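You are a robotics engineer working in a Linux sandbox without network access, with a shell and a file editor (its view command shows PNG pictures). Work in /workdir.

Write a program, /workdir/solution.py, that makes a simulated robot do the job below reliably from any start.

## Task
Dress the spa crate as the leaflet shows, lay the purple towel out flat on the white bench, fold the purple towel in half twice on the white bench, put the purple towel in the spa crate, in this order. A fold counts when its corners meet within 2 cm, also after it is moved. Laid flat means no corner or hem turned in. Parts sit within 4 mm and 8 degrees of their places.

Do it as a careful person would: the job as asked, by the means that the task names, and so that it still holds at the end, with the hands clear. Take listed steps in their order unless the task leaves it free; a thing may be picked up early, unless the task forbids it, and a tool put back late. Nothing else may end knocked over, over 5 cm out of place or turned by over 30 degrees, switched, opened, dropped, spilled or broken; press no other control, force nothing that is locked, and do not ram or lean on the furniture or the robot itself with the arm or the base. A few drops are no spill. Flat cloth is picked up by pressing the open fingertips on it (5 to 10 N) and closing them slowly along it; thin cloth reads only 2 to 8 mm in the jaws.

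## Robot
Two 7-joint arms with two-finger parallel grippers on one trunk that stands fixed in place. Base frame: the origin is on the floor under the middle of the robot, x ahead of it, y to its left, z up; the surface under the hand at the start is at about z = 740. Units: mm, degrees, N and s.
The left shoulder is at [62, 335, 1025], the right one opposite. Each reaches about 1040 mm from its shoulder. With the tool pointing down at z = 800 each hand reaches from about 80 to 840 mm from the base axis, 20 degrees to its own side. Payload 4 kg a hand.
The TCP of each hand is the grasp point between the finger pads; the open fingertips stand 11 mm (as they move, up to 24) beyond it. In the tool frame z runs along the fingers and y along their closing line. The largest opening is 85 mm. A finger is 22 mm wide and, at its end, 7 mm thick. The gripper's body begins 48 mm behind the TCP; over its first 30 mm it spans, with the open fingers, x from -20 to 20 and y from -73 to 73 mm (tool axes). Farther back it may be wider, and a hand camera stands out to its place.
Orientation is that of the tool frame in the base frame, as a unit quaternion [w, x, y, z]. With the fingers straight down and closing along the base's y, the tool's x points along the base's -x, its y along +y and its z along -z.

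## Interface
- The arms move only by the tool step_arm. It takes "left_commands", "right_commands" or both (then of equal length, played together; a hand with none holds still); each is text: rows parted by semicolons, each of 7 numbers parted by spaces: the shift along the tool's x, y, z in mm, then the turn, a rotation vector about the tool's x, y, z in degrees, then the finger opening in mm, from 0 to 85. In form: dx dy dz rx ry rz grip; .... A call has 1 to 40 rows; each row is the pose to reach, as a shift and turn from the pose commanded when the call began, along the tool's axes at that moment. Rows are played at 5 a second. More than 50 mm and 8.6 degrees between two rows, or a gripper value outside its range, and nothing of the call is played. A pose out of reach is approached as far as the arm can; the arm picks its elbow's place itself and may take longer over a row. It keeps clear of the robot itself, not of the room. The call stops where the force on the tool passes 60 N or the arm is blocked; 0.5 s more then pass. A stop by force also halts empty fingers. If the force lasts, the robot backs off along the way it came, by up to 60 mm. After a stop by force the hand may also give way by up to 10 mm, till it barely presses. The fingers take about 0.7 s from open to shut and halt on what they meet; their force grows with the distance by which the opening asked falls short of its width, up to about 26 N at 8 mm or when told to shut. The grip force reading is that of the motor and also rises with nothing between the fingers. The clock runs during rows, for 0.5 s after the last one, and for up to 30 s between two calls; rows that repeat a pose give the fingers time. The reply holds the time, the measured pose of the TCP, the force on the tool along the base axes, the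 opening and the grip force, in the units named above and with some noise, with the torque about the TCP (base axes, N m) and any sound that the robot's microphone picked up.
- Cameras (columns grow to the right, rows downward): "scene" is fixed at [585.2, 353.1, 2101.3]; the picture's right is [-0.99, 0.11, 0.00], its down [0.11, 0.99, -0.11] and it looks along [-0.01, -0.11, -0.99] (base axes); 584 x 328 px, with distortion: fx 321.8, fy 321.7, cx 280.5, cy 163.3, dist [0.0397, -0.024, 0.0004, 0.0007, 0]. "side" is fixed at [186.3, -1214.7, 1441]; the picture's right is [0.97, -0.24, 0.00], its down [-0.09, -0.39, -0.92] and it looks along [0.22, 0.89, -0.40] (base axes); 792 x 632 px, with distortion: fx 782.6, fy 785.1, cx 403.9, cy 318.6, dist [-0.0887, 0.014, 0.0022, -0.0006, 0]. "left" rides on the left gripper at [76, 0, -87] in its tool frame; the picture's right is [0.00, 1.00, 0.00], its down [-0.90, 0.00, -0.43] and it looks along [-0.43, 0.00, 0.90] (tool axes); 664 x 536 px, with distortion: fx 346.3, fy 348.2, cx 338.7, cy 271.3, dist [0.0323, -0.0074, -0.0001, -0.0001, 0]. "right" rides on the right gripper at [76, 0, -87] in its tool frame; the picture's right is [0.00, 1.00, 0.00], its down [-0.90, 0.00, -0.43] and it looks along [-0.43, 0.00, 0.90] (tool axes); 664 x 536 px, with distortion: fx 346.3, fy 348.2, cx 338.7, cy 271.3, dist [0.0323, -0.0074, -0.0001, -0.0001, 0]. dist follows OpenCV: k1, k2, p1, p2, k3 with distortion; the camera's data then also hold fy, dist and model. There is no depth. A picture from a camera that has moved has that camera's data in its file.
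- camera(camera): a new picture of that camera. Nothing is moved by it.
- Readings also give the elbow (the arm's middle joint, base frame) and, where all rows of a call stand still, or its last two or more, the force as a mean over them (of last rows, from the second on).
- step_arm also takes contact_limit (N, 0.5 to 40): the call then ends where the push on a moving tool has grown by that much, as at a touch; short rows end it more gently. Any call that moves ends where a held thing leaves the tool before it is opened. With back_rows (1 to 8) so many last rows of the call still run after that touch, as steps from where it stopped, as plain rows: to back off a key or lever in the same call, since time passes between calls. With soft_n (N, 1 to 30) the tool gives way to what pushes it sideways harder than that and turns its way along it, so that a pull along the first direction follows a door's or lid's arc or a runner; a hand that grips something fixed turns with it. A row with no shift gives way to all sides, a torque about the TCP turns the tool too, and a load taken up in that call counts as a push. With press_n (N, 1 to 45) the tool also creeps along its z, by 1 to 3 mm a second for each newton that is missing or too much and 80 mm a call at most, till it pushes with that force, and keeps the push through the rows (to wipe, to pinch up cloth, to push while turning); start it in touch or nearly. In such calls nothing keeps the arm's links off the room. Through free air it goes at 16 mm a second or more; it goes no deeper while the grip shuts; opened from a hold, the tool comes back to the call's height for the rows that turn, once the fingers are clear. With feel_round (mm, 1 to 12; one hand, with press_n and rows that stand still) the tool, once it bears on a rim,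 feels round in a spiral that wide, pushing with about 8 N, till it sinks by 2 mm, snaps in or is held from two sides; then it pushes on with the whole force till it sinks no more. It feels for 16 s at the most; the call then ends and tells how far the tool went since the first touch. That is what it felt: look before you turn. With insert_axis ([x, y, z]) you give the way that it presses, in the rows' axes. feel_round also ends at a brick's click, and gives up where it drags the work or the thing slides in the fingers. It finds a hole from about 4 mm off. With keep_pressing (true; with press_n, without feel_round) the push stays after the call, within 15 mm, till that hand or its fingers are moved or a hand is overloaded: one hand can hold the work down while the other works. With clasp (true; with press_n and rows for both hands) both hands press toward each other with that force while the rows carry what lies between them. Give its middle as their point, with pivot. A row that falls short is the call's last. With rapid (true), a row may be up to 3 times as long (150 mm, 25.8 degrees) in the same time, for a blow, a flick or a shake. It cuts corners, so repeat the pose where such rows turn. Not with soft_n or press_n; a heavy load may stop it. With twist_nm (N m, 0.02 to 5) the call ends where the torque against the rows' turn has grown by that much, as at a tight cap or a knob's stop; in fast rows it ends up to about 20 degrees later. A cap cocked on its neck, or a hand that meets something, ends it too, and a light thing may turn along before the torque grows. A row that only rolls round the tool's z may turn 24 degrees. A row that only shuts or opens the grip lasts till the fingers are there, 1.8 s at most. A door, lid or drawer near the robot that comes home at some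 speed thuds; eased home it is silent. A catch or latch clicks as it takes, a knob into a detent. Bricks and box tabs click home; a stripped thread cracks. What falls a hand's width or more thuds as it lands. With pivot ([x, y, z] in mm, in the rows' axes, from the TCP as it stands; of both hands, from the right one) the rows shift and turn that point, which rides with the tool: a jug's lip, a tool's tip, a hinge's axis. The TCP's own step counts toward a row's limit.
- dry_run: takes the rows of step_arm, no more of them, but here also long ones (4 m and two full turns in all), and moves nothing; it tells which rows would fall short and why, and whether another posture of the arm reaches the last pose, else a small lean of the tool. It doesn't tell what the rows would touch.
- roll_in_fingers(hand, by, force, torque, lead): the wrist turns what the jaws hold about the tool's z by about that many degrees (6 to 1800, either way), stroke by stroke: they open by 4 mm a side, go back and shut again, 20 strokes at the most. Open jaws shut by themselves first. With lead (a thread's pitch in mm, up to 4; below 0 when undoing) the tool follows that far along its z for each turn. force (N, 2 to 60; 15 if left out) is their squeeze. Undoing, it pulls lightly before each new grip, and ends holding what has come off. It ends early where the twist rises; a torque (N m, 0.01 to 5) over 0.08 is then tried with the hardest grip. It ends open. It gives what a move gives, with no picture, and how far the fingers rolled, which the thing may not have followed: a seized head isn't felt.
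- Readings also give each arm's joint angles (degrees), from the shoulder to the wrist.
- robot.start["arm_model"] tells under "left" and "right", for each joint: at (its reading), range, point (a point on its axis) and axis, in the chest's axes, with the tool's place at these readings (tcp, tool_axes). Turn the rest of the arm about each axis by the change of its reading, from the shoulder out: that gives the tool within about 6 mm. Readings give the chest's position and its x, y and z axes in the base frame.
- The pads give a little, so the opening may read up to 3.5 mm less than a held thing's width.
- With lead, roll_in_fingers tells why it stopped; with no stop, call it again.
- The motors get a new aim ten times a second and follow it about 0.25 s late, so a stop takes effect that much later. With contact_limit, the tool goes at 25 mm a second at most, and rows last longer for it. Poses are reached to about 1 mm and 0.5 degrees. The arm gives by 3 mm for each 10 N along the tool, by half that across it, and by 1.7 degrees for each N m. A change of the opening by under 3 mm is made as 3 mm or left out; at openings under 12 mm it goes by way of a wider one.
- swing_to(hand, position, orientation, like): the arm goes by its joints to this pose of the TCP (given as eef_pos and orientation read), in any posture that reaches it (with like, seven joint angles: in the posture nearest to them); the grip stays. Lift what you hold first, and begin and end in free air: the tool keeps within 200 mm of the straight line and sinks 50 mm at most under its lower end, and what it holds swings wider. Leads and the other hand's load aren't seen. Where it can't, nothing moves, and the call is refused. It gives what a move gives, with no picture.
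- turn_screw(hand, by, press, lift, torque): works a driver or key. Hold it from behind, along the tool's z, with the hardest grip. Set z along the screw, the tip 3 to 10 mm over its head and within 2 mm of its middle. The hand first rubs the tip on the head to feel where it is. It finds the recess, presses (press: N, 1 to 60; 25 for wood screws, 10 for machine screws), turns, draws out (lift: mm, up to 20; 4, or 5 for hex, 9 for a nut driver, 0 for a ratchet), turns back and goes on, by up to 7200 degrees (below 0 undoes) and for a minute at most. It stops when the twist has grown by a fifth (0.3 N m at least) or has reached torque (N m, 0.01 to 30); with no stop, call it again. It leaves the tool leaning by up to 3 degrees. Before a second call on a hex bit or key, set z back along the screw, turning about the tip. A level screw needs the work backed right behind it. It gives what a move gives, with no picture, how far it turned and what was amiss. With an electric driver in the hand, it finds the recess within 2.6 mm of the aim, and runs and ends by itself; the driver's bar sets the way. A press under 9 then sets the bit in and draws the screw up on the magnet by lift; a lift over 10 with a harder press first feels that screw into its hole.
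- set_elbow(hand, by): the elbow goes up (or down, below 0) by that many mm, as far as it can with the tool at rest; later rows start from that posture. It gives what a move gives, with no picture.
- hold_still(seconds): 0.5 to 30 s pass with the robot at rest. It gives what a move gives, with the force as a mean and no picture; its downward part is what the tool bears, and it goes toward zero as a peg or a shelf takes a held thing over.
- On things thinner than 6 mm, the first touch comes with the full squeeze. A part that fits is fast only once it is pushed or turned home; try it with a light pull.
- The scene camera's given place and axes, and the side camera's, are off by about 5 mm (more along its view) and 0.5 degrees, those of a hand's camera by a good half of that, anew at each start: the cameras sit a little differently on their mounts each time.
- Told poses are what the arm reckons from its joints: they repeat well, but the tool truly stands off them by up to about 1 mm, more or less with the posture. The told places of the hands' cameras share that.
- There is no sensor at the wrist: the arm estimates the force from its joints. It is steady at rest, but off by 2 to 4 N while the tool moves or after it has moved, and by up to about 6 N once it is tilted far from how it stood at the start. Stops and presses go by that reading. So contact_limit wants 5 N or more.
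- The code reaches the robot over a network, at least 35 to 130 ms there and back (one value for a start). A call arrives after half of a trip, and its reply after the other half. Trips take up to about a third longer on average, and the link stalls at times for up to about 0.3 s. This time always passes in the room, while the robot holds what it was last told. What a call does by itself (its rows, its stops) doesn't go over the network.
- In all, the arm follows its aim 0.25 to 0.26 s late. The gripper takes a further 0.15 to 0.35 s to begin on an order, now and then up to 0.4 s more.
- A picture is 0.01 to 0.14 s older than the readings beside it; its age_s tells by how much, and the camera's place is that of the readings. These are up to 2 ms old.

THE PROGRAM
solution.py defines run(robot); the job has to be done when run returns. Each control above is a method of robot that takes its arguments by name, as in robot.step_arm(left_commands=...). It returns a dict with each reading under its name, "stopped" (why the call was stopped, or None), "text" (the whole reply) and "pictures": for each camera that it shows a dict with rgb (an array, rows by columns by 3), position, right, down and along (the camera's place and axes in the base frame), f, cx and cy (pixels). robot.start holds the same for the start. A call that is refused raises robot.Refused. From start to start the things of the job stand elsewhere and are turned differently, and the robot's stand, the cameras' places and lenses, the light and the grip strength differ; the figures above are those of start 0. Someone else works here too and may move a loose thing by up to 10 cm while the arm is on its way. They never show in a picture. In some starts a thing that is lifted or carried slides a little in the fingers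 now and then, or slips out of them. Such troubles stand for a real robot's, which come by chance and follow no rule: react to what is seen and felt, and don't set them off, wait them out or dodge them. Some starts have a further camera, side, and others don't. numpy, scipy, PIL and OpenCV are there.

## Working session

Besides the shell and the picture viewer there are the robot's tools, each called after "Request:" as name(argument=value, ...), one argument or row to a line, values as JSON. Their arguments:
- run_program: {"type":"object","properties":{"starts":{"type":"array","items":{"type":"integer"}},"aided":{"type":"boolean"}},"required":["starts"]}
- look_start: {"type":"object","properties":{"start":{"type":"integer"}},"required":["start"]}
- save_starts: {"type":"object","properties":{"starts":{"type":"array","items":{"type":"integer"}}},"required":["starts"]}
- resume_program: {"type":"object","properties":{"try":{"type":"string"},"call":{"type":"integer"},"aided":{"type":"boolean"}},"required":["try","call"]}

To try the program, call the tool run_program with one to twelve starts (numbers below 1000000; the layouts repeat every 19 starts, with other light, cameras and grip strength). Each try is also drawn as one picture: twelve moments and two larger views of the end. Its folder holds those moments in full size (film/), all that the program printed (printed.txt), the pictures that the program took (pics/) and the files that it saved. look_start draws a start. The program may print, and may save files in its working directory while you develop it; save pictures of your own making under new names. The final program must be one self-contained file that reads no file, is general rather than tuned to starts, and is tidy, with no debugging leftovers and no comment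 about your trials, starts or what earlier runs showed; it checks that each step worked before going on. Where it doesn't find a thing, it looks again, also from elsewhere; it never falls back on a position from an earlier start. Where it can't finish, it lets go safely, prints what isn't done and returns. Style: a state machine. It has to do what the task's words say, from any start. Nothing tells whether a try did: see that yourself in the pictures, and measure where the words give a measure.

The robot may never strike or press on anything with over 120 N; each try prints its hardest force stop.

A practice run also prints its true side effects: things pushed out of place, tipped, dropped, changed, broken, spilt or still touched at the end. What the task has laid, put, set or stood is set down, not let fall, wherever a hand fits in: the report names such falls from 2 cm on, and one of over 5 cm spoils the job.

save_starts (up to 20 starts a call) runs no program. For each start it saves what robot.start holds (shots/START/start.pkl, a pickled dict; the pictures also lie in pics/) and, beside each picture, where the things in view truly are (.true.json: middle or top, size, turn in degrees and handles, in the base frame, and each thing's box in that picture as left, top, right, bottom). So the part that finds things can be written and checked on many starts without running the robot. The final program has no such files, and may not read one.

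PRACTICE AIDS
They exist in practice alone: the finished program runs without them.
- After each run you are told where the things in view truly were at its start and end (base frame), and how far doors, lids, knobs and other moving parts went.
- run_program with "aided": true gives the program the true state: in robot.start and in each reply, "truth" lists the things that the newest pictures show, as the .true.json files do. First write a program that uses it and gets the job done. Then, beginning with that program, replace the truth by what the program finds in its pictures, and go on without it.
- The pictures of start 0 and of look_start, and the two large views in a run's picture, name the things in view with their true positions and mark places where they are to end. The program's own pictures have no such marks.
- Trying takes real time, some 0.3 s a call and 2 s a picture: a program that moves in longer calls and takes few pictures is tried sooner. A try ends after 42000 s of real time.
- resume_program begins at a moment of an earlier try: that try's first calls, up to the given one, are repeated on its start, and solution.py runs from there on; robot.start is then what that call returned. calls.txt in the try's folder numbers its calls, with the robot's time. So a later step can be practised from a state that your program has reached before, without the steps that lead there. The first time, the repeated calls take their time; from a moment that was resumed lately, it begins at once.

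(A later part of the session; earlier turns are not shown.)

Request:
run_program(
  starts=[0,1,2,3,4,5],
  aided=true,
)

```text
start 0: the program ran to its end; ended at 416 s after 215 calls; force stops 0; side effects: none; picture: runs/010_start0/film.png
truly, at the start (base frame, mm): spa crate middle [465.0, 143.0, 758.0], turned 110.0 degrees; citrus lotion bottle middle [389.0, -158.0, 795.0], turned -134.0 degrees; bath salts jar middle [537.0, -316.0, 774.0], turned -156.0 degrees; guest soap middle [604.0, -182.0, 782.0], turned -92.0 degrees; red votive candle middle [814.0, -5.0, 765.0], turned 92.0 degrees; yellow clip bow middle [713.0, -162.0, 761.0], turned 162.0 degrees; purple towel middle [573.0, 425.0, 761.0], its own corners [[469.0, 380.0, 745.0], [573.0, 347.0, 745.0], [685.0, 324.0, 746.0], [488.0, 408.0, 794.0]], 28% lying open; white bench top [588.0, 190.0, 740.0], turned -90.0 degrees; spa crate top [455.0, 171.0, 745.0], turned 110.0 degrees; spa crate leaflet middle [875.0, 261.0, 873.0], turned -84.0 degrees
truly, at the end (base frame, mm): spa crate middle [465.0, 142.0, 758.0], turned 110.0 degrees; citrus lotion bottle middle [389.0, -158.0, 795.0], turned -134.0 degrees; bath salts jar middle [471.0, 39.0, 782.0], turned -76.0 degrees; guest soap middle [604.0, -182.0, 782.0], turned -92.0 degrees; red votive candle middle [814.0, -5.0, 765.0], turned 92.0 degrees; yellow clip bow middle [713.0, -162.0, 761.0], turned 162.0 degrees; purple towel middle [573.0, 425.0, 761.0], its own corners [[469.0, 380.0, 745.0], [573.0, 347.0, 745.0], [685.0, 324.0, 746.0], [488.0, 408.0, 794.0]], 28% lying open; white bench top [588.0, 190.0, 740.0], turned -90.0 degrees; spa crate top [455.0, 171.0, 745.0], turned 110.0 degrees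; spa goods board middle [635.0, -180.0, 753.0], turned -94.0 degrees

start 1: the program ran to its end; ended at 403 s after 213 calls; force stops 0; side effects: none; picture: runs/010_start1/film.png
truly, at the start (base frame, mm): spa crate middle [498.0, 94.0, 758.0], turned 95.0 degrees; citrus lotion bottle middle [818.0, -87.0, 795.0], turned 10.0 degrees; bath salts jar middle [661.0, -314.0, 774.0], turned -65.0 degrees; guest soap middle [423.0, -134.0, 779.0], turned 36.0 degrees; red votive candle middle [723.0, -12.0, 765.0], turned 146.0 degrees; yellow clip bow middle [450.0, -218.0, 761.0], turned -7.0 degrees; purple towel middle [600.0, 444.0, 760.0], its own corners [[485.0, 409.0, 745.0], [581.0, 363.0, 746.0], [748.0, 367.0, 748.0], [516.0, 456.0, 783.0]], 28% lying open; white bench top [588.0, 190.0, 740.0], turned -90.0 degrees; spa crate top [496.0, 124.0, 745.0], turned 95.0 degrees; tulle frill middle [339.0, -638.0, 971.0]; tulle frill middle [337.0, -670.0, 975.0]; lilac gift bag back handle middle [545.0, -727.0, 1002.0], turned -91.0 degrees; lilac gift bag front handle middle [510.0, -736.0, 997.0], turned -89.0 degrees; fern gift bag back handle middle [317.0, -650.0, 1009.0], turned -90.0 degrees; peony gift bag back handle middle [472.0, -755.0, 1022.0], turned -92.0 degrees; bottle cap middle [442.0, -730.0, 914.0], turned -80.0 degrees
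truly, at the end (base frame, mm): spa crate middle [498.0, 93.0, 758.0], turned 95.0 degrees; citrus lotion bottle middle [818.0, -87.0, 795.0], turned 10.0 degrees; bath salts jar middle [476.0, -8.0, 782.0], turned 121.0 degrees; guest soap middle [423.0, -134.0, 779.0], turned 36.0 degrees; red votive candle middle [723.0, -12.0, 765.0], turned 146.0 degrees; yellow clip bow middle [450.0, -218.0, 761.0], turned -7.0 degrees; purple towel middle [600.0, 444.0, 760.0], its own corners [[485.0, 409.0, 745.0], [581.0, 363.0, 746.0], [748.0, 367.0, 748.0], [516.0, 456.0, 783.0]], 28% lying open; white bench top [588.0, 190.0, 740.0], turned -90.0 degrees; spa crate top [496.0, 123.0, 745.0], turned 95.0 degrees; spa goods board middle [553.0, -172.0, 753.0], turned -94.0 degrees

start 2: the program ran to its end; ended at 408 s after 229 calls; force stops 0; side effects: spa lotion is still touched; picture: runs/010_start2/film.png
truly, at the start (base frame, mm): spa crate middle [526.0, 110.0, 758.0], turned -108.0 degrees; citrus lotion bottle middle [685.0, -315.0, 795.0], turned 58.0 degrees; bath salts jar middle [511.0, -144.0, 782.0], turned -65.0 degrees; guest soap middle [517.0, -242.0, 782.0], turned -43.0 degrees; red votive candle middle [696.0, -249.0, 765.0], turned -167.0 degrees; yellow clip bow middle [385.0, -219.0, 757.0], turned 78.0 degrees; purple towel middle [615.0, 377.0, 761.0], its own corners [[516.0, 322.0, 746.0], [622.0, 302.0, 744.0], [748.0, 299.0, 747.0], [550.0, 383.0, 792.0]], 28% lying open; white bench top [588.0, 190.0, 740.0], turned -90.0 degrees; spa crate top [517.0, 81.0, 745.0], turned -108.0 degrees; spa goods board middle [522.0, -184.0, 753.0], turned -89.0 degrees; spa crate leaflet middle [852.0, 277.0, 873.0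], turned -89.0 degrees
truly, at the end (base frame, mm): spa crate middle [526.0, 110.0, 758.0], turned -108.0 degrees; citrus lotion bottle middle [641.0, 177.0, 929.0], turned -7.0 degrees; bath salts jar middle [587.0, 196.0, 782.0], turned 68.0 degrees; guest soap middle [517.0, -242.0, 782.0], turned -43.0 degrees; red votive candle middle [696.0, -249.0, 765.0], turned -167.0 degrees; yellow clip bow middle [385.0, -219.0, 757.0], turned 78.0 degrees; purple towel middle [615.0, 377.0, 761.0], its own corners [[516.0, 322.0, 746.0], [622.0, 302.0, 744.0], [748.0, 299.0, 747.0], [550.0, 383.0, 792.0]], 28% lying open; white bench top [588.0, 190.0, 740.0], turned -90.0 degrees; spa crate top [517.0, 81.0, 745.0], turned -108.0 degrees; spa crate leaflet middle [852.0, 277.0, 873.0], turned -89.0 degrees; spa goods board middle [522.0, -184.0, 753.0], turned -89.0 degrees

start 3: the program ran to its end; ended at 839 s after 458 calls; force stops 0; side effects: none; picture: runs/010_start3/film.png
truly, at the start (base frame, mm): spa crate middle [651.0, 79.0, 758.0], turned 90.0 degrees; citrus lotion bottle middle [755.0, -160.0, 795.0], turned 143.0 degrees; bath salts jar middle [494.0, -299.0, 763.0], turned 7.0 degrees; guest soap middle [390.0, 45.0, 774.0], turned -88.0 degrees; red votive candle middle [713.0, -283.0, 765.0], turned 96.0 degrees; yellow clip bow middle [446.0, -121.0, 761.0], turned -153.0 degrees; purple towel middle [633.0, 405.0, 759.0], its own corners [[519.0, 386.0, 745.0], [604.0, 336.0, 744.0], [734.0, 266.0, 743.0], [549.0, 428.0, 800.0]], 29% lying open; white bench top [588.0, 190.0, 740.0], turned -90.0 degrees; spa crate top [651.0, 109.0, 745.0], turned 90.0 degrees; spa goods board middle [492.0, -172.0, 753.0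], turned -80.0 degrees
truly, at the end (base frame, mm): spa crate middle [649.0, 78.0, 758.0], turned 89.0 degrees; citrus lotion bottle middle [554.0, -20.0, 803.0], turned 55.0 degrees; bath salts jar middle [618.0, -20.0, 782.0], turned 114.0 degrees; guest soap middle [680.0, -21.0, 782.0], turned -91.0 degrees; red votive candle middle [741.0, -22.0, 773.0], turned 80.0 degrees; yellow clip bow middle [415.0, -291.0, 753.0], turned 156.0 degrees; purple towel middle [633.0, 405.0, 759.0], its own corners [[519.0, 386.0, 745.0], [604.0, 336.0, 744.0], [734.0, 266.0, 743.0], [549.0, 428.0, 800.0]], 29% lying open; white bench top [588.0, 190.0, 740.0], turned -90.0 degrees; spa crate top [650.0, 108.0, 745.0], turned 89.0 degrees; spa goods board middle [492.0, -169.0, 753.0], turned -81.0 degrees

start 4: the program ran to its end; ended at 240 s after 106 calls; force stops 0; side effects: none; picture: runs/010_start4/film.png
truly, at the start (base frame, mm): spa crate middle [501.0, 67.0, 758.0], turned -89.0 degrees; citrus lotion bottle middle [596.0, -131.0, 803.0], turned 123.0 degrees; bath salts jar middle [412.0, -246.0, 774.0], turned 99.0 degrees; guest soap middle [803.0, -233.0, 774.0], turned -106.0 degrees; red votive candle middle [790.0, -160.0, 760.0], turned 89.0 degrees; yellow clip bow middle [766.0, -312.0, 753.0], turned 151.0 degrees; purple towel middle [608.0, 366.0, 762.0], its own corners [[510.0, 312.0, 746.0], [622.0, 290.0, 743.0], [737.0, 286.0, 746.0], [544.0, 382.0, 783.0]], 27% lying open; white bench top [588.0, 190.0, 740.0], turned -90.0 degrees; spa crate top [501.0, 37.0, 745.0], turned -89.0 degrees; tulle frill middle [339.0, -638.0, 971.0]; lilac gift bag back handle middle [545.0, -727.0, 1002.0], turned -91.0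 degrees; fern gift bag back handle middle [317.0, -650.0, 1009.0], turned -90.0 degrees; tulle frill middle [337.0, -670.0, 975.0]; lilac gift bag front handle middle [510.0, -736.0, 997.0], turned -89.0 degrees; peony gift bag back handle middle [472.0, -755.0, 1022.0], turned -92.0 degrees; lilac gift bow middle [492.0, -754.0, 1000.0], turned -89.0 degrees
truly, at the end (base frame, mm): spa crate middle [501.0, 68.0, 758.0], turned -88.0 degrees; citrus lotion bottle middle [406.0, -196.0, 795.0], turned 33.0 degrees; bath salts jar middle [492.0, -91.0, 763.0], turned -88.0 degrees; guest soap middle [803.0, -233.0, 774.0], turned -106.0 degrees; red votive candle middle [790.0, -160.0, 760.0], turned 89.0 degrees; yellow clip bow middle [766.0, -312.0, 753.0], turned 151.0 degrees; purple towel middle [608.0, 366.0, 762.0], its own corners [[510.0, 312.0, 746.0], [622.0, 290.0, 743.0], [737.0, 286.0, 746.0], [544.0, 382.0, 783.0]], 27% lying open; white bench top [588.0, 190.0, 740.0], turned -90.0 degrees; spa crate top [501.0, 37.0, 745.0], turned -88.0 degrees; spa goods board middle [638.0, -187.0, 753.0], turned -91.0 degrees

start 5: the program ran to its end; ended at 229 s after 145 calls; force stops 0; side effects: spa lotion is still touched; picture: runs/010_start5/film.png
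truly, at the start (base frame, mm): spa crate middle [538.0, 99.0, 758.0], turned -170.0 degrees; citrus lotion bottle middle [817.0, -119.0, 795.0], turned -86.0 degrees; bath salts jar middle [507.0, -303.0, 774.0], turned -117.0 degrees; guest soap middle [748.0, -211.0, 753.0], turned 119.0 degrees; red votive candle middle [599.0, -242.0, 773.0], turned 50.0 degrees; yellow clip bow middle [410.0, -170.0, 753.0], turned -28.0 degrees; purple towel middle [524.0, 422.0, 761.0], its own corners [[434.0, 364.0, 745.0], [543.0, 347.0, 746.0], [653.0, 344.0, 746.0], [454.0, 388.0, 809.0]], 27% lying open; white bench top [588.0, 190.0, 740.0], turned -90.0 degrees; spa crate top [508.0, 94.0, 745.0], turned -170.0 degrees; spa goods board middle [574.0, -174.0, 753.0], turned -90.0 degrees; spa crate leaflet middle [842.0, 230.0, 873.0], turned -88.0 degrees
truly, at the end (base frame, mm): spa crate middle [537.0, 99.0, 758.0], turned -170.0 degrees; citrus lotion bottle middle [649.0, 27.0, 931.0], turned -57.0 degrees; bath salts jar middle [640.0, 88.0, 782.0], turned 79.0 degrees; guest soap middle [748.0, -211.0, 753.0], turned 119.0 degrees; red votive candle middle [599.0, -242.0, 773.0], turned 50.0 degrees; yellow clip bow middle [410.0, -170.0, 753.0], turned -28.0 degrees; purple towel middle [524.0, 422.0, 761.0], its own corners [[434.0, 364.0, 745.0], [543.0, 347.0, 746.0], [653.0, 344.0, 746.0], [454.0, 388.0, 809.0]], 27% lying open; white bench top [588.0, 190.0, 740.0], turned -90.0 degrees; spa crate top [507.0, 94.0, 745.0], turned -170.0 degrees; spa crate leaflet middle [842.0, 230.0, 873.0], turned -88.0 degrees; spa goods board middle [574.0, -174.0, 753.0], turned -90.0 degrees
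```

```bash
cd /workdir; cut -c1-200 runs/010_start0/log.txt | head -90
```

```text
survey #0 t=0 real=0  
    crate [9, 12, 15] err [ 0.4 -0.7] share 0.97 mount [ 1.3 -3.  -0.7]
    crate [19, 22, 25] err [-0.5  0.4] share 0.97 mount [-1.6 -0.9  2.3]
    pose [28, 30] candle err [-0.3  2.6 -0.4] dz 8 dx 0 cost 4 BAD
inspect #30 t=66 real=195 jar 
    pose [32, 34] jar err [-0.1  1.3  0.2] dz 1 dx 0 cost 2 
take #34 t=82 real=243 jar right merit 213 seat True lean 7 open 74 hold [ 0.  0. 24.] 
    follow #36 jar from err [-0.1  1.3  0.2] dz 1 dx 0 -> err [-1.3  1.1 -0.3] dz 0 dx 0
bring_to_seat #40 t=97 real=282 jar 
    follow #42 jar from err [-0.6 -1.1 -0.7] dz 0 dx 0 -> err [-1.2 -1.   0.1] dz 1 dx 0
seat #42 t=100 real=296 jar 
    follow #44 jar from err [-1.1 -0.7  0.8] dz 0 dx 0 -> err [-0.9  0.6  1.3] dz 1 dx 0
    #46 step_arm stopped in row 12 (right hand): the force on the tool changed by as much as [] [] ('r', [469.7, 39.4, 806.4], [0.0, 1.0, 0.8], 45.6)
check_part #49 t=112 real=324 jar 
    follow #51 jar from err [-0.7 -0.3 -3. ] dz 0 dx 0 -> err [-0.7  2.8  1.2] dz 7 dx 0
    follow #53 jar from err [-0.3 -0.4 -3. ] dz 0 dx 0 -> err [-0.2 -3.1  1.3] dz 10 dx 0
    #54 set_elbow  ['out of reach'] [] ('r', [465.2, -85.4, 908.5], [-0.3, 1.2, -2.3], 84.7)
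    #54 set_elbow right
    follow #56 jar from err [-0.7 -0.3 -3. ] dz 0 dx 0 -> err [-5.9  0.9  3. ] dz 7 dx 0
inspect #56 t=121 real=345 jar 
    pose [60, 58] jar err [ 2.6 -2.7 -0.6] dz 10 dx 0 cost 3 BAD
take #60 t=126 real=361 jar right merit 213 seat True lean 2 open 74 hold [ 0.  0. 24.] 
    follow #62 jar from err [ 2.6 -2.7 -0.6] dz 10 dx 0 -> err [ 0.4 -0.9 -1. ] dz 8 dx 0
bring_to_seat #66 t=142 real=401 jar 
    follow #68 jar from err [ 0.8  0.3 -1.8] dz 7 dx 0 -> err [-1.9  2.6 -0.6] dz 11 dx 0
seat #68 t=143 real=410 jar 
    follow #70 jar from err [-2.6  1.8 -0.4] dz 2 dx 0 -> err [-2.5  2.  -0.9] dz 2 dx 0
    #72 step_arm stopped in row 12 (right hand): the force on the tool changed by as much as [] [] ('r', [471.0, 38.9, 805.9], [-0.8, 0.8, 1.4], 45.6)
check_part #75 t=156 real=464 jar 
    follow #77 jar from err [-1.7  0.7 -3. ] dz 0 dx 0 -> err [ 0.4 -0.7  0.5] dz 5 dx 0
    follow #79 jar from err [-1.5  1.1 -3. ] dz 0 dx 0 -> err [-2.9  3.9  0.8] dz 9 dx 0
    follow #81 jar from err [-1.7  0.5 -3. ] dz 0 dx 0 -> err [-7.   0.2  3.5] dz 7 dx 0
inspect #81 t=166 real=493 jar 
    pose [85, 83] jar err [ 3.1 -0.2 -0.3] dz 8 dx 0 cost 3 
    pose [83, 85] soap err [-0.3  1.7  0.8] dz 2 dx 179 cost 27 
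take #85 t=171 real=511 jar right merit 213 seat True lean 4 open 74 hold [ 0.  0. 24.] 
    follow #87 jar from err [ 3.1 -0.2 -0.3] dz 8 dx 0 -> none
inspect #87 t=178 real=528 jar 
    pose [89, 91] jar err [-2.   1.   0.4] dz 4 dx 0 cost 4 
take #91 t=185 real=548 jar right merit 214 seat True lean 4 open 74 hold [ 0.  0. 24.] 
    follow #93 jar from err [-2.   1.   0.4] dz 4 dx 0 -> err [-1.3  0.8  0.4] dz 3 dx 0
bring_to_seat #97 t=200 real=583 jar 
    follow #99 jar from err [ 0.3 -1.1  0.3] dz 3 dx 0 -> err [-0.3  1.4  1.1] dz 2 dx 0
seat #99 t=204 real=595 jar 
    follow #101 jar from err [-0.9  1.9  1.5] dz 2 dx 0 -> err [-0.9  2.5  2.5] dz 3 dx 0
    #103 step_arm stopped in row 12 (right hand): the force on the tool changed by as much as [] [] ('r', [469.8, 36.0, 808.0], [-0.1, 0.6, -0.8], 46.1)
check_part #106 t=216 real=624 jar 
    follow #108 jar from err [-1.4  0.8 -3. ] dz 0 dx 0 -> err [-1.4  3.2  1.1] dz 6 dx 0
    follow #110 jar from err [-1.1  0.6 -3. ] dz 0 dx 0 -> err [-1.5 -1.6  0.6] dz 8 dx 0
    follow #112 jar from err [-1.9  0.6 -3. ] dz 0 dx 0 -> err [-7.   1.4  2.6] dz 7 dx 0
inspect #112 t=223 real=645 jar 
    pose [116, 114] jar err [ 1.6 -1.6 -0.2] dz 8 dx 0 cost 3 BAD
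    pose [114, 116] soap err [ 0.7  0.8 -0.2] dz 1 dx 178 cost 21 
take #116 t=228 real=662 jar right merit 214 seat True lean 1 open 74 hold [ 0.  0. 24.] 
    follow #118 jar from err [ 1.6 -1.6 -0.2] dz 8 dx 0 -> err [ 0.  -0.2 -0.5] dz 6 dx 0
bring_to_seat #122 t=244 real=701 jar 
    #123 set_elbow  ['out of reach'] [] ('r', [469.6, 41.0, 936.7], [0.0, 0.8, -2.4], 45.6)
    #123 set_elbow right
    follow #125 jar from err [-0.1  0.5 -0.5] dz 6 dx 0 -> err [-0.1 -1.6 -0.3] dz 2 dx 0
seat #125 t=251 real=725 jar 
    follow #127 jar from err [-0.4 -1.7 -1.2] dz 2 dx 0 -> err [-0.4  0.2  0.5] dz 0 dx 0
    #129 step_arm stopped in row 12 (right hand): the force on the tool changed by as much as [] [] ('r', [470.1, 36.7, 805.6], [-2.3, 0.6, 1.8], 45.6)
check_part #132 t=262 real=761 jar 
    follow #134 jar from err [-0.2  1.  -3. ] dz 0 dx 0 -> err [-1.   3.4  1.1] dz 7 dx 0
    follow #136 jar from err [-0.2  0.7 -3. ] dz 0 dx 0 -> err [-0.5 -0.2 -1.1] dz 7 dx 0
    #137 set_elbow  ['out of reach'] [] ('r', [465.0, -84.8, 908.3], [-0.4, 1.4, -2.1], 84.7)
    #137 set_elbow right
    follow #139 jar from err [-0.2  1.3 -3. ] dz 0 dx 0 -> err [3.4 0.8 1.4] dz 9 dx 0
inspect #139 t=271 real=788 jar 
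    pose [143, 141] jar err [-8.1 -1.6 -0.7] dz 4 dx 0 cost 5 BAD
take #143 t=278 real=809 jar right merit 214 seat True lean 4 open 74 hold [ 0.  0. 24.] 
    follow #145 jar from err [-8.1 -1.6 -0.7] dz 4 dx 0 -> none
inspect #145 t=286 real=825 jar 
    pose [149, 147] jar err [-6.5  8.1 -9.7] dz 4 dx 0 cost 3 BAD
take #149 t=296 real=846 jar right merit 210 seat True lean 4 open 74 hold [ 0.  0. 24.] 
    follow #151 jar from err [-6.5  8.1 -9.7] dz 4 dx 0 -> none
inspect #151 t=303 real=860 jar 
    pose [155, 153] jar err [-1.5  1.3  0.4] dz 2 dx 0 cost 4 
take #155 t=311 real=879 jar right merit 214 seat True lean 2 open 74 hold [ 0.  0. 24.] 
    follow #157 jar from err [-1.5  1.3  0.4] dz 2 dx 0 -> err [-1.1  1.   0.6] dz 1 dx 0
bring_to_seat #161 t=328 real=913 jar 
    follow #163 jar from err [-0.6 -1.8 -0.9] dz 1 dx 0 -> err [-0.6 -0.7 -0.3] dz 2 dx 0
seat #163 t=331 real=926 jar 
    follow #165 jar from err [0.2 0.8 1. ] dz 0 dx 0 -> err [-0.1  2.3  1.3] dz 2 dx 0
    #167 step_arm stopped in row 12 (right hand): the force on the tool changed by as much as [] [] ('r', [469.8, 37.1, 806.8], [-0.4, 1.1, 0.0], 46.1)
check_part #170 t=342 real=963 jar 
    follow #172 jar from err [-0.4  1.6 -3. ] dz 0 dx 0 -> err [-0.2  3.9  1.3] dz 7 dx 0
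    follow #174 jar from err [-0.3  1.6 -3. ] dz 0 dx 0 -> err [-0.5 -1.2  0.4] dz 8 dx 0
    follow #176 jar from err [-0.6  1.6 -3. ] dz 0 dx 0 -> err [-6.1  2.2  3.2] dz 8 dx 0
inspect #176 t=350 real=985 jar 
```

```bash
cd /workdir && cat src/c_crate.py src/d_parts.py
```

```text
# ---------------------------------------------------------------- the crate, the board and the leaflet
# Each has its frame on the bench under its middle.

CRATE_HALF, WALL, RIM, FLOOR = np.array([135.0, 131.0]), 6.0, 36.0, 5.0
INSERT_EDGE, INSERT_TOP, POCKET_X = -68.0, 27.0, -99.0
POCKETS = {"bottle": (93.0, 22.0), "jar": (31.0, 25.0), "soap": (-31.0, (27.0, 15.0)), "candle": (-93.0, 22.0)}

CRATE_MARKS = [
    ("pink", 1.0, lattice((-118, -80), np.linspace(-115, 115, 9), 30)),
    ("wood", 1.0, lattice(np.linspace(-55, 120, 4), np.linspace(-115, 115, 5), 20)),
    ("white", 0.5, np.vstack([lattice((-152, 152), (-110, 0, 110), 20), lattice((-110, 0, 110), (-148, 148), 20)])),
]
BOARD_MARKS = [
    ("teak", 1.0, lattice((-58, 0, 58), np.linspace(-103, 103, 6), 8)),
    ("white", 0.7, np.vstack([lattice((-82, 82), (-100, -35, 35, 100), 8), lattice((-50, 0, 50), (-127, 127), 8)])),
]


def on_leaflet(places):
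    """Points of the leaflet's leaning sheet, from their distances across it and up it."""
    across, up = np.array(places, float).T
    return np.stack([across, up * 0.537 - 91, up * 0.844], -1)


LEAFLET_MARKS = [
    ("wood", 1.0, on_leaflet([(u, v) for u in (122, 147, 172) for v in (30, 62, 94)])),
    ("wood", 1.0, on_leaflet([(-155, 183), (-135, 183), (-115, 183), (-135, 197), (-15, 68), (10, 68), (0, 82)])),
    ("white", 1.0, on_leaflet([(-70, 30), (70, 30), (200, 30), (200, 94), (68, 94), (-70, 125), (-140, 125), (0, 125),
                               (-70, 150), (70, 150), (-200, 150), (-170, 225), (-100, 225), (50, 270), (150, 270)])),
]


def crate_edges(eye):
    """The crate's edges as seen from a place in its frame: points, the way across which a tone rises, that tone."""
    edges = []

    def line(normal, distance, z, low, high, rise, tone, pitch=9.0):
        normal = np.array(normal, float)
        for along in np.linspace(low, high, int((high - low) / pitch) + 1):
            edges.append((at(normal * distance + np.abs(normal[::-1]) * along, z), at(normal * rise, 0), tone))

    for normal in ((1, 0), (-1, 0), (0, 1), (0, -1)):
        half, length = CRATE_HALF if normal[0] else CRATE_HALF[::-1]
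        if eye[:2] @ normal < half - WALL:
            line(normal, half + 0.2, RIM - 1.6, 12 - length, length - 12, 1, "blue")
            if normal[0] <= 0:
                line(normal, half - WALL, INSERT_TOP, 15 - length, length - 15 if normal[0] else -76, -1, "blue")
    if eye[0] < INSERT_EDGE:
        line((1, 0), INSERT_EDGE, INSERT_TOP, -105, 105, -1, "blue")
    for y, size in POCKETS.values():
        if np.isscalar(size):
            for way in heading(np.arange(0.0, 360, 15)):
                edges.append((np.array([POCKET_X, y, INSERT_TOP]) + size * way, way, "light"))
            continue
        for side in (1, -1):
            line((side, 0), side * POCKET_X + size[0], INSERT_TOP, y - 10, y + 10, 1, "light", 6)
            line((0, side), side * y + size[1], INSERT_TOP, POCKET_X - 22, POCKET_X + 22, 1, "light", 6)
    return [np.array(column) for column in zip(*edges)]


def match_edges(view, camera, crate, reach, covered):
    """Looks across each edge for its step: the points of those found, their pixels and the edges' normals."""
    points, across, tones = crate_edges(crate.inv().apply(camera.p))
    pixels = view.project(crate.apply(points), camera)
    along = unit(view.project(crate.apply(points + np.cross(across, UP)), camera) - pixels)
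    normal = along[:, ::-1] * [1, -1]
    normal *= np.sign((normal * (view.project(crate.apply(points + across), camera) - pixels)).sum(-1))[:, None]
    found, good = view.steps(pixels, normal, max(2.5, reach / view.pixel_size(crate.p)), covered, tones)
    return points[good], found[good], normal[good]


def fit_crate(views, crate, calibrate=False, covers=None):
    """Fits the crate's edges, with `calibrate` the camera's mount as well: pose, mount, share of edges that fit."""
    covers = covers or [view.hidden for view in views]
    sigmas = [30, 30, 0.001, 0.001, 0.001, 10] + ([3, 3, 3, 0.3, 0.3, 0.3] if calibrate else [0.001] * 6)
    mount = known = Pose() if calibrate else views[0].told.inv() @ views[0].pose
    for reach in (12, 6, 3, 2, 1):
        matches = [match_edges(v, v.told @ mount, crate, reach, cover) for v, cover in zip(views, covers)]

        def residuals(x):
            pose, offset = crate.nudged(x), known.nudged(x[:, 6:])
            return np.hstack([((v.project(pose.apply(points), v.told @ offset) - pixels) * normal).sum(-1) / 0.6
                              for v, (points, pixels, normal) in zip(views, matches)])

        x, _ = fit(residuals, sigmas, (16, 8, reach + 1, reach, reach))
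        agreed = (np.abs(residuals(x[None])) < 2.5).sum()
        crate, mount = crate.nudged(x), known.nudged(x[6:])
    shown = sum((sample(cover, v.project(crate.apply(crate_edges(crate.inv().apply(v.pose.p))[0])), 1) < 0.1).sum()
                for v, cover in zip(views, covers))
    return crate, mount, agreed / max(shown, 60)


# ---------------------------------------------------------------- the parts
# Each has its frame in its middle, with z toward its top.

WAYS = heading(np.arange(0.0, 360, 10))


class Part:
    """A part's size, its hull, its coloured skin (points, normals), its white band and where the fingers take it."""

    def __init__(self, name, colour, size, hull, skin, band, holds):
        self.name, self.colour, self.half = name, colour, np.array(size) / 2
        self.hull, self.skin, self.band, self.holds = np.array(hull, float), np.array(skin, float), band, holds
        self.round = size[0] == size[1]

    def rests(self):
        """The ways it can rest: its axes and the height of its middle."""
        lying = turn(UP, np.arange(0.0, 360, 30)) @ turn((1, 0, 0), 80 if self is BOW else 90)
        if self is BOW:
            return [(axes, 13.0) for axes in lying]
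        if self.round:
            return [(np.eye(3), self.half[2])] + [(axes, self.half[1]) for axes in lying[:6]]
        return ([(axes, self.half[2]) for axes in turn(UP, np.arange(0.0, 180, 30))]
                + [(axes, self.half[1]) for axes in lying[:6]]
                + [(axes @ turn(UP, 90), self.half[0]) for axes in lying[:6]])

    def plain(self, eye):
        """The points of the skin that face the eye squarely enough to show their colour."""
        points, normals = self.skin
        return points[(unit(eye - points) * normals).sum(-1) >= 0.55 * norm(normals)]

    def flipped(self, pose):
        """The pose that shows the same patch of colour upside down."""
        heights = self.skin[0][:, 2]
        return pose @ Pose((heights.max() + heights.min()) * UP, turn((0, 1, 0), 180))

    def seat(self):
        """Its place in the crate's frame."""
        if self is BOW:
            return Pose((100.0, WALL / 2 - CRATE_HALF[1], 59.0))
        return Pose((POCKET_X, POCKETS[self.name][0], FLOOR + self.half[2]))


def rims(*circles):
    """Points and normals of circles given by radius, height and the normal's angle over the level."""
    return (np.vstack([radius * WAYS + z * UP for radius, z, _ in circles]),
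            np.vstack([np.cos(np.radians(a)) * WAYS + np.sin(np.radians(a)) * UP for _, _, a in circles]))


SOAP_HULL = box_corners((-25, -13, -34), (25, 13, 34))
BOW_HULL = [(7, 8, -35), (-8, 8, -35), (6, -5, -35), (-9, -4, -35), (35, 9, -20), (-34, 12, -18),
            (38, -7, -15), (-37, -1, -19), (38, 6, 2), (-39, 6, -3), (38, -3, 11), (-38, -7, 0),
            (35, 3, 17), (-35, 10, 17), (30, -12, 23), (-31, -6, 23), (17, 17, 26), (-20, 4, 31),
            (20, -8, 29), (-20, -11, 29), (-2, 17, 31), (-3, -6, 33), (-1, 6, 35), (-22, -17, 20)]
JAR = Part("jar", "blue", (46, 46, 68), rims((23, -34, 0), (23, 33.5, 0))[0],
           rims((23, -34, -90), (23, -34, 0), (23, 18.5, 0)), 11.5, (24, 14, 4))
BOTTLE = Part("bottle", "orange", (40, 40, 110), rims((20, -54.5, 0), (20, 30, 0))[0],
              rims((20, -54.5, -90), (20, -54.5, 0), (20, 30, 0), (20, 30, 55), (13, 36, 55)), 22, (22, 14, 0))
CANDLE = Part("candle", "red", (40, 40, 50), rims((20, -24.5, 0), (20, 24.5, 0))[0],
              rims((20, -24.5, -90), (20, -24.5, 0), (20, 24.5, 0), (20, 24.5, 90)), 11.5, (30, 26, 20, 12, 4))
SOAP = Part("soap", "green", (50, 26, 68), SOAP_HULL,
            (np.tile(SOAP_HULL, (3, 1)), np.vstack([np.sign(SOAP_HULL) * axis for axis in np.eye(3)])), 30.5, (24, 14, 4))
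BOW = Part("bow", "yellow", (79, 35, 70), BOW_HULL, (BOW_HULL, np.zeros((len(BOW_HULL), 3))), None, (0,))
PARTS = (JAR, BOTTLE, CANDLE, SOAP, BOW)


class Patch:
    """A part's patch of colour in one view: how far it reaches each way, and which ways it may be cut short."""

    def __init__(self, view, part, mask, barred):
        self.view, self.mask = view, mask
        pixels = np.argwhere(mask)[:, ::-1].astype(float)
        reach = pixels @ WAYS[:, :2].T
        self.reach = reach.max(0) + 0.3
        others = np.any([view.mask(other.colour) for other in PARTS if other is not part], axis=0)
        rim = ndimage.binary_dilation(ndimage.binary_opening(others, iterations=2) | barred, iterations=3)[mask]
        self.cut = (reach > self.reach - 1.0)[rim].any(0)
        self.place = view.on_plane(pixels.mean(0), BENCH_Z + 25)
        self.area = len(pixels) * view.pixel_size(self.place) ** 2

    @staticmethod
    def find(view, part, barred):
        """The largest patch of the part's colour outside the barred pixels, or None."""
        mask = ndimage.binary_opening(view.mask(part.colour) & ~barred, np.ones((2, 2)))
        if not mask.any():
            return None
        place = view.on_plane(np.median(np.argwhere(mask), 0)[::-1], BENCH_Z + 25)
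        labels, _ = ndimage.label(ndimage.binary_dilation(mask, iterations=int(2 + 4 / view.pixel_size(place))))
        patch = Patch(view, part, mask & (labels == np.bincount(labels[mask]).argmax()), barred)
        return patch if patch.area > 120 else None

    def misfit(self, whole, plain):
        """How far the patch reaches beyond the whole skin, or falls short of what should show plainly, each way."""
        size = self.view.pixel_size(whole.reshape(-1, 3).mean(0))
        spare, short = ((self.view.project(points) @ WAYS[:, :2].T).max(-2, initial=-1e4) - self.reach
                        for points in (whole, plain))
        misfit = np.minimum(spare, 0) + (0.7 * np.maximum(short, 0) + 0.1 * np.clip(spare, 0, 4 / size)) * ~self.cut
        return misfit * size / np.hypot(0.5, 0.7 * size)


def fit_patches(part, patches, pose, sigmas, axes=np.eye(3), squeeze=1.0):
    """Fits the part's skin to its patches, from a pose that is right within the sigmas: pose and cost."""
    scale, near = np.array([squeeze, 1, 1]), pose
    for _ in range(2):
        plain = [part.plain(near.inv().apply(patch.view.pose.p)) * scale for patch in patches]

        def residuals(x):
            trial = pose.nudged(x, axes)
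            return np.hstack([patch.misfit(trial.apply(part.skin[0] * scale), trial.apply(points))
                              for patch, points in zip(patches, plain)]) / 1.5

        change, cost = fit(residuals, sigmas, (30, 15, 8, 4, 2, 1, 1))
        near = pose.nudged(change, axes)
    return near, cost / len(patches)


def outline(view, hull, pose):
    """Points along the outline of a hull, some pixels apart, and the outline's normals in the picture."""
    pixels = view.project(pose.apply(hull))
    order = cv2.convexHull(pixels.astype(np.float32), returnPoints=False)[:, 0]
    order = np.append(order, order[0])
    length = np.append(0, np.cumsum(norm(np.diff(pixels[order], axis=0))))
    marks = (np.arange(48) + 0.5) / 48 * length[-1]
    points = np.stack([np.interp(marks, length, hull[order, k]) for k in range(3)], -1)
    along = unit(np.diff(pixels[order], axis=0))[np.searchsorted(length, marks) - 1]
    return points, along[:, ::-1] * [1, -1]


def fit_outline(part, views, pose, sigmas, axes=np.eye(3), hull=None):
    """Fits the part's outline to the edges near it: the pose, and the share of the outline that has an edge."""
    near = pose
    for reach in (5, 2.5, 1.2):
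        matches, shown = [], 0
        for view in views:
            points, normals = outline(view, part.hull if hull is None else hull, near)
            pixels, size = view.project(near.apply(points)), view.pixel_size(near.p)
            covered = view.hidden
            if part is BOTTLE:
                covered = covered | view.cover(near.apply(rims((13, 36, 0), (13, 55, 0))[0]), 1)
            found, good = view.steps(pixels, normals, max(2.0, reach / size), covered)
            matches.append((view, points[good], found[good], normals[good], np.hypot(0.7, 0.4 / size)))
            shown += (sample(covered, pixels, 1) < 0.1).sum()

        def residuals(x):
            return np.hstack([((view.project(pose.nudged(x, axes).apply(points)) - found) * normals).sum(-1) / noise
                              for view, points, found, normals, noise in matches])

        change, _ = fit(residuals, sigmas, (12, 6, 3, 2, 1, 1))
        near = pose.nudged(change, axes)
    return near, (np.abs(residuals(change[None])) < 1.5).sum() / max(shown, 20)


def band_share(part, pose, views):
    """How plainly the white band shows where this pose puts it."""
    share = 0.0
    for view in views:
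        eye = pose.inv().apply(view.pose.p)
        if part.round:
            points = part.half[0] * heading(bearing(eye) + np.linspace(-45, 45, 25))
        elif abs(eye[1]) > 0.4 * norm(eye):
            points = lattice(np.linspace(-21, 21, 25), [np.sign(eye[1]) * part.half[1]], 0)
        else:
            continue
        pixels = view.project(pose.apply(points + (part.band + np.arange(-2.0, 2.1))[:, None, None] * UP))
        depth = np.hypot(view.tones["red"], view.tones["blue"])
        pale = np.clip(1 - sample(depth, pixels, 9) / np.median(depth[view.mask(part.colour)]), 0, 1)
        share += (pale * (sample(view.hidden, pixels, 1) < 0.1)).mean(-1).max() / view.pixel_size(pose.p)
    return share


def notch_share(pose, patches):
    """How much yellow lies in the two notches beside the bow's clip."""
    notches = pose.apply([(x, 4, z) for x in (-21, -15, 15, 21) for z in (-31, -25)])
    return np.mean([sample(patch.mask, patch.view.project(notches)) for patch in patches])


def pose_part(part, patches):
    """The resting pose that explains the patches best, and the cost of what it leaves unexplained."""
    views = [patch.view for patch in patches]
    place = max(patches, key=lambda patch: patch.area).place
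    fits = [fit_patches(part, patches, Pose(at(place, BENCH_Z + 4 + height), axes), (200, 200, 4, 3, 3, 30))
            for axes, height in part.rests()]
    if part is BOW:
        return min(fits, key=lambda found: found[1] + 40 * notch_share(found[0], patches))
    pose, cost = min(fits, key=lambda found: found[1])
    if len(patches) > 1:
        pose, cost = min((pose, cost), fit_patches(part, patches, pose, (30, 30, 15, 12, 12, 30)),
                         key=lambda found: found[1] + 2 * (found[0] is not pose))
    if abs(pose.R[2, 2]) < 0.7:
        pose = max(pose, part.flipped(pose), key=lambda option: band_share(part, option, views))
    return fit_outline(part, views, pose, (5, 5, 3, 3, 3, 5))[0], cost


def follow_part(part, view, pose, sigmas, axes=np.eye(3), squeeze=1.0, floor=-np.inf):
    """The part's pose from one more view, given how it may have moved; None unless the view bears it out."""
    hull = part.hull * [squeeze, 1, 1]
    near = view.cover(pose.apply(box_corners(-part.half - 14, part.half + 14)))
    patch = Patch.find(view, part, view.hidden | ~near)
    if part is BOW:
        pose, cost = fit_patches(part, [patch], pose, sigmas, axes, squeeze) if patch else (None, np.inf)
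        return pose if cost < 30 else None
    hull[:, 2] = np.maximum(hull[:, 2], floor)
    starts = [pose] + ([fit_patches(part, [patch], pose, np.multiply(sigmas, 3), axes)[0]] if patch and floor < -99 else [])
    for start in starts:
        found, share = fit_outline(part, [view], start, sigmas, axes, hull)
        if share > 0.55 and (patch is None or view.cover(found.apply(part.skin[0]), 4)[patch.mask].mean() > 0.93):
            return found
    return None
```

```bash
cd /workdir && cat src/e_plan.py
```

```text
# ---------------------------------------------------------------- what stands where

CLEAR_Z = BENCH_Z + 130


class Solid:
    """A box, or a cylinder about its z."""

    def __init__(self, pose, half, round_=False):
        self.pose, self.half, self.round = pose, np.asarray(half, float), round_

    @staticmethod
    def span(frame, low, high):
        return Solid(frame @ Pose(np.add(low, high) / 2), np.subtract(high, low) / 2)

    def distance(self, points):
        local = np.abs((points - self.pose.p) @ self.pose.R)
        if self.round:
            local = np.stack([np.hypot(local[..., 0], local[..., 1]), local[..., 2]], -1)
        over = local - self.half[-local.shape[-1]:]
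        return norm(np.maximum(over, 0)) + np.minimum(over.max(-1), 0)

    def corners(self):
        return self.pose.apply(box_corners(-self.half, self.half))


BENCH = Solid.span(Pose(), (198, -400, 0), (978, 780, BENCH_Z))
SURROUNDINGS = [Solid.span(Pose(), (980, -2000, 0), (2000, 2000, 3000)),
                Solid.span(Pose(), (-1000, 790, 0), (2000, 2000, 3000)),
                Solid.span(Pose(), (-1000, -2000, 0), (2000, -590, 1150)),
                Solid.span(Pose(), (-200, -260, 0), (160, 260, 1150))]


def part_solids(part, pose):
    if part is BOW:
        return [Solid.span(pose, (-39, -12, -19), (39, 14, 32)), Solid.span(pose, (-8, -5, -35), (8, 8, 0))]
    if part is BOTTLE:
        return [Solid(pose @ Pose((0, 0, -10)), (20, 20, 45), True), Solid(pose, (13, 13, 55), True)]
    return [Solid(pose, part.half, part.round)]


class Scene:
    """What has been found so far."""

    def __init__(self):
        self.crate = self.board = self.leaflet = self.towel = None
        self.loose, self.seated = {}, {}

    def place_of(self, part):
        return self.crate @ self.seated[part] if part in self.seated else self.loose.get(part)

    def things(self, without=None):
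        """The solids on the bench."""
        solids = [self.towel] if self.towel else []
        if self.leaflet:
            solids.append(Solid(self.leaflet @ Pose(on_leaflet([(0, 150)])[0], turn((1, 0, 0), 57.5)), (220, 160, 10)))
        if self.board:
            solids += [Solid.span(self.board, (-70, -115, 0), (70, 115, 8)),
                       Solid.span(self.board, (-17, -90, 0), (17, -79, 26))]
        if self.crate:
            (x, y), spans = CRATE_HALF, []
            spans += [((-x, -y, 0), (x, y, FLOOR)), ((-x, -y, 0), (INSERT_EDGE, y, INSERT_TOP))]
            spans += [((u, -y, 0), (u + WALL, y, RIM)) for u in (-x, x - WALL)]
            spans += [((-x, v, 0), (x, v + WALL, RIM)) for v in (-y, y - WALL)]
            solids += [Solid.span(self.crate, *span) for span in spans]
        for part in PARTS:
            if part is not without and self.place_of(part):
                solids += part_solids(part, self.place_of(part))
        return solids

    def solids(self, without=None):
        return [BENCH, *SURROUNDINGS, *self.things(without)]


FINGER_BALLS = 14


def hand_balls(opening):
    """Balls that fill the hand, the fingers' first: their middles in the tool's frame, and their radii."""
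    half, tip = np.asarray(opening) / 2, tip_reach(np.asarray(opening))
    finger = [(x, half + 4, tip - 3.5, 4) for x in (-7.5, 0, 7.5)]
    finger += [(x, half + r, tip - back, r) for x in (-5, 5) for back, r in ((16, 6.5), (30, 8))]
    sides = [(0, half + 13, tip - 48, 17), (0, 44 + half / 5, -65, 24), (0, 22, -68, 22), (81, 12, -97, 30)]
    balls = [(x, side * y, z, r) for group in (finger, sides) for x, y, z, r in group for side in (1, -1)]
    balls += [(0, 0, -68, 22), (50, 0, -125, 28)] + [(0, 0, z, 50) for z in range(-120, -330, -50)]
    return (np.stack([np.stack(np.broadcast_arrays(x, y, z, half)[:3], -1) for x, y, z, _ in balls], -2),
            np.array([ball[3] for ball in balls]))


def clearance(tools, opening, solids, first=0):
    """How far the hand keeps from the solids, up to 40 mm."""
    middles, radii = hand_balls(opening)
    points, room = tools.apply(middles)[..., first:, :], np.full(tools.p.shape[:-1], 40.0)
    for solid in solids:
        if room.size and solid.distance(tools.p).min() < 420:
            room = np.minimum(room, (solid.distance(points) - radii[first:]).min(-1))
    return room


# ---------------------------------------------------------------- choosing grasps and views

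class Grasps:
    """The ways to take a part as it rests: tool poses in the part's frame, the widths taken and each one's worth."""

    def __init__(self, part, pose):
        up = pose.R[2]
        if part is BOW:
            sides, leans, lifts = (90, -90), np.arange(-130.0, 131, 5), (9,)
        else:
            sides = bearing(up) + np.arange(0.0, 360, 15) if part.round else np.arange(0.0, 360, 90)
            leans, lifts = np.arange(-127.5, 128, 7.5), (0,) if up[2] > 0.7 else (0, 6, 12)
        side, lean, hold, lift = np.array(list(product(sides, leans, part.holds, lifts))).T
        tool = Pose(hold[:, None] * UP + lift[:, None] * up, tool_axes(side, lean))
        width = 2 * (np.full(len(side), part.half[0]) if part.round else np.abs(tool.R[:, :, 1]) @ part.half)
        on_pad = tool.inv().apply(np.arange(-part.half[2], part.hull[:, 2].max(), 1.0)[:, None] * UP)
        depth = tip_reach(width)[:, None] - on_pad[..., 2]
        bearing_length = ((np.abs(on_pad[..., 0]) < 10) & (depth > 2) & (depth < 36)).sum(1)
        worth = np.minimum(bearing_length, 26) - 0.2 * hold
        if part is BOW:
            worth = 20 - np.minimum(0.4 * np.abs(np.abs(lean) - 25), 8)
        keep = (np.abs(tool.R[:, :, 1] @ up) < 0.32) & (tool.R[:, :, 2] @ up < -0.42) & (bearing_length >= 11)
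        keep &= clearance(tool, width, part_solids(part, Pose()), FINGER_BALLS + 2) > 0
        self.tool, self.width, self.worth = tool[keep], width[keep], worth[keep]
        self.seats = (np.abs(lean) < (38 if part is BOW else 61))[keep]

    def merits(self, arm, poses, solids, wanted, gaps):
        """For each pose of the part and each grasp wanted: how well the arm does it, and with what opening."""
        merit = np.full((len(poses.p), len(self.width)), -np.inf)
        opening = np.zeros(merit.shape)
        row, column = np.nonzero(np.broadcast_to(wanted, merit.shape))
        tools = poses[row] @ self.tool[column]
        ease = np.minimum(arm.ease(tools), arm.ease(tools.moved(130 * UP)) + 5)
        row, column, tools, ease = row[ease > 3], column[ease > 3], tools[ease > 3], ease[ease > 3]
        shut = clearance(tools, self.width[column], solids)
        base = 9 * np.sqrt(np.minimum(ease, 35)) - 0.15 * angle_between(tools.R[..., 2], -UP)
        for gap in gaps:
            width = np.minimum(self.width[column] + gap, 85)
            room = np.minimum(shut, clearance(tools, width, solids))
            value = np.where(room > 1, base + 10 * np.sqrt(np.clip(room, 0, 9)) + 3 * np.sqrt(gap), -np.inf)
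            better = value > merit[row, column]
            merit[row[better], column[better]], opening[row[better], column[better]] = value[better], width[better]
        return merit, opening


@dataclass
class Transfer:
    """One way to carry a part: to its seat (goal in the crate's frame) or to a free place (goal in the base frame)."""
    merit: float
    hand: str
    grasp: Pose
    width: float
    take_opening: float
    leave_opening: float
    goal: Pose
    to_seat: bool


TAKE_GAPS, LEAVE_GAPS = (8, 15, 28), (7, 14)


def best_transfers(arms, scene, part, pose, goals, frame=None):
    """For each hand the best transfer of the part to one of the goals, which lie in the frame if one is given."""
    grasps, solids = Grasps(part, pose), scene.solids(part)
    for hand, arm in arms.items():
        wanted = grasps.seats if frame else True
        take, take_opening = (x[0] for x in grasps.merits(arm, Pose.stack([pose]), solids, wanted, TAKE_GAPS))
        leave, leave_opening = grasps.merits(arm, (frame or Pose()) @ goals, solids, take > -np.inf, LEAVE_GAPS)
        total = take + leave + grasps.worth
        for k in range(len(total)) if total.size else ():
            g = total[k].argmax()
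            if total[k, g] > -np.inf:
                yield k, Transfer(total[k, g], hand, grasps.tool[g], grasps.width[g], take_opening[g],
                                  leave_opening[k, g], goals[k], frame is not None)


def seats_of(part):
    spins = (0.0,) if part is BOW else np.arange(0.0, 360, 30 if part.round else 180)
    return part.seat() @ Pose(R=turn(UP, spins))


def plan_seating(arms, scene, part, pose):
    transfers = [t for _, t in best_transfers(arms, scene, part, pose, seats_of(part), scene.crate)]
    return max(transfers, key=lambda t: t.merit + 8 * (t.hand == "right"), default=None)


def plan_staging(arms, scene, part, pose):
    """A transfer to a free place on the bench, turned so that the part can be taken to its seat from there."""
    up, things = pose.R[2], scene.things(part)
    if part is BOW:
        rest_up, height = np.array([0, np.sin(np.radians(80)), np.cos(np.radians(80))]), 13.0
    else:
        k = np.abs(up).argmax()
        rest_up = unit(up * [1, 1, 0]) if part.round and k < 2 else np.sign(up) * np.eye(3)[k]
        height = part.half[k]
    axes = pose.R @ turn(np.cross(rest_up, up), angle_between(rest_up, up))
    spots = lattice(np.arange(300.0, 860, 35), np.arange(-300.0, 450, 35), BENCH_Z + height)
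    room = np.min([solid.distance(spots - (height - 4) * UP) for solid in things], axis=0)
    chosen = []
    for k in np.argsort(0.05 * norm(spots - pose.p) - np.minimum(room, 100)):
        if room[k] > min(norm(part.half) + 12, room.max() - 1) and all(norm(spots[k] - spot) > 65 for spot in chosen):
            chosen.append(spots[k])
    spots = np.array(chosen)
    stages = Pose(np.repeat(spots, 12, 0), np.tile(turn(UP, np.arange(0.0, 360, 30)) @ axes, (len(spots), 1, 1)))
    grasps, solids, onward = Grasps(part, stages[0]), scene.solids(part), np.full(len(stages.p), -np.inf)
    for arm in arms.values():
        leave = grasps.merits(arm, scene.crate @ seats_of(part), solids, grasps.seats, LEAVE_GAPS)[0].max(0)
        leave += grasps.worth
        wanted = (leave > -np.inf) & (leave >= np.sort(leave)[-30:][0])
        onward = np.maximum(onward, (grasps.merits(arm, stages, solids, wanted, TAKE_GAPS[-1:])[0] + leave).max(1))
    best = np.argsort(-onward)[:40]
    transfers = [replace(t, merit=min(t.merit, onward[best[k]]) + 0.1 * (t.merit + onward[best[k]] - 400))
                 for k, t in best_transfers(arms, scene, part, pose, stages[best]) if onward[best[k]] > -np.inf]
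    return max(transfers, key=lambda t: t.merit + 8 * (t.hand == "right"), default=None)


def tilted(side, lean, toward):
    """Fingers down with the camera on one side, then the fingertips swung toward any side."""
    return turn(np.cross(heading(toward), UP), lean) @ tool_axes(side)


def plan_view(arm, scene, target, distance, slant, near, unlike=(), unlike_rolls=(), low=CLEAR_Z):
    """A pose that shows the target above the fingers from about that slant, and from other sides than given."""
    side, lean, toward = np.array(list(product(np.arange(0.0, 360, 20), (0, 12, 24, 36, 48), np.arange(0.0, 360, 30)))).T
    axes = tilted(side, lean, toward)
    gaze = axes @ (-0.19, 0, 0.982)
    tools = Pose(target - distance * gaze - axes @ (76, 0, -87), axes)
    floor = Solid.span(Pose(), (0, -1000, 0), (1000, 1000, low))
    merit = np.minimum(arm.ease(tools), 22) + 3 * np.minimum(clearance(tools, 85, [floor, *scene.solids()]), 15)
    merit -= 0.6 * np.abs(angle_between(gaze, -UP) - slant) + 0.015 * norm(tools.p - near.p)
    merit -= 0.04 * angle_between(axes[:, :, 0], near.R[:, 0]) + 0.05 * np.abs(axes[:, 2, 1]) * 90
    for eye in unlike:
        merit += 0.6 * np.minimum(angle_between(gaze, target - eye), 50)
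    for other in unlike_rolls:
        merit += 0.3 * np.minimum(angle_between(axes[:, :, 0], other.R[:, 0]), 100)
    return tools[np.where(arm.ease(tools) > 8, merit, merit - 100).argmax()]
```

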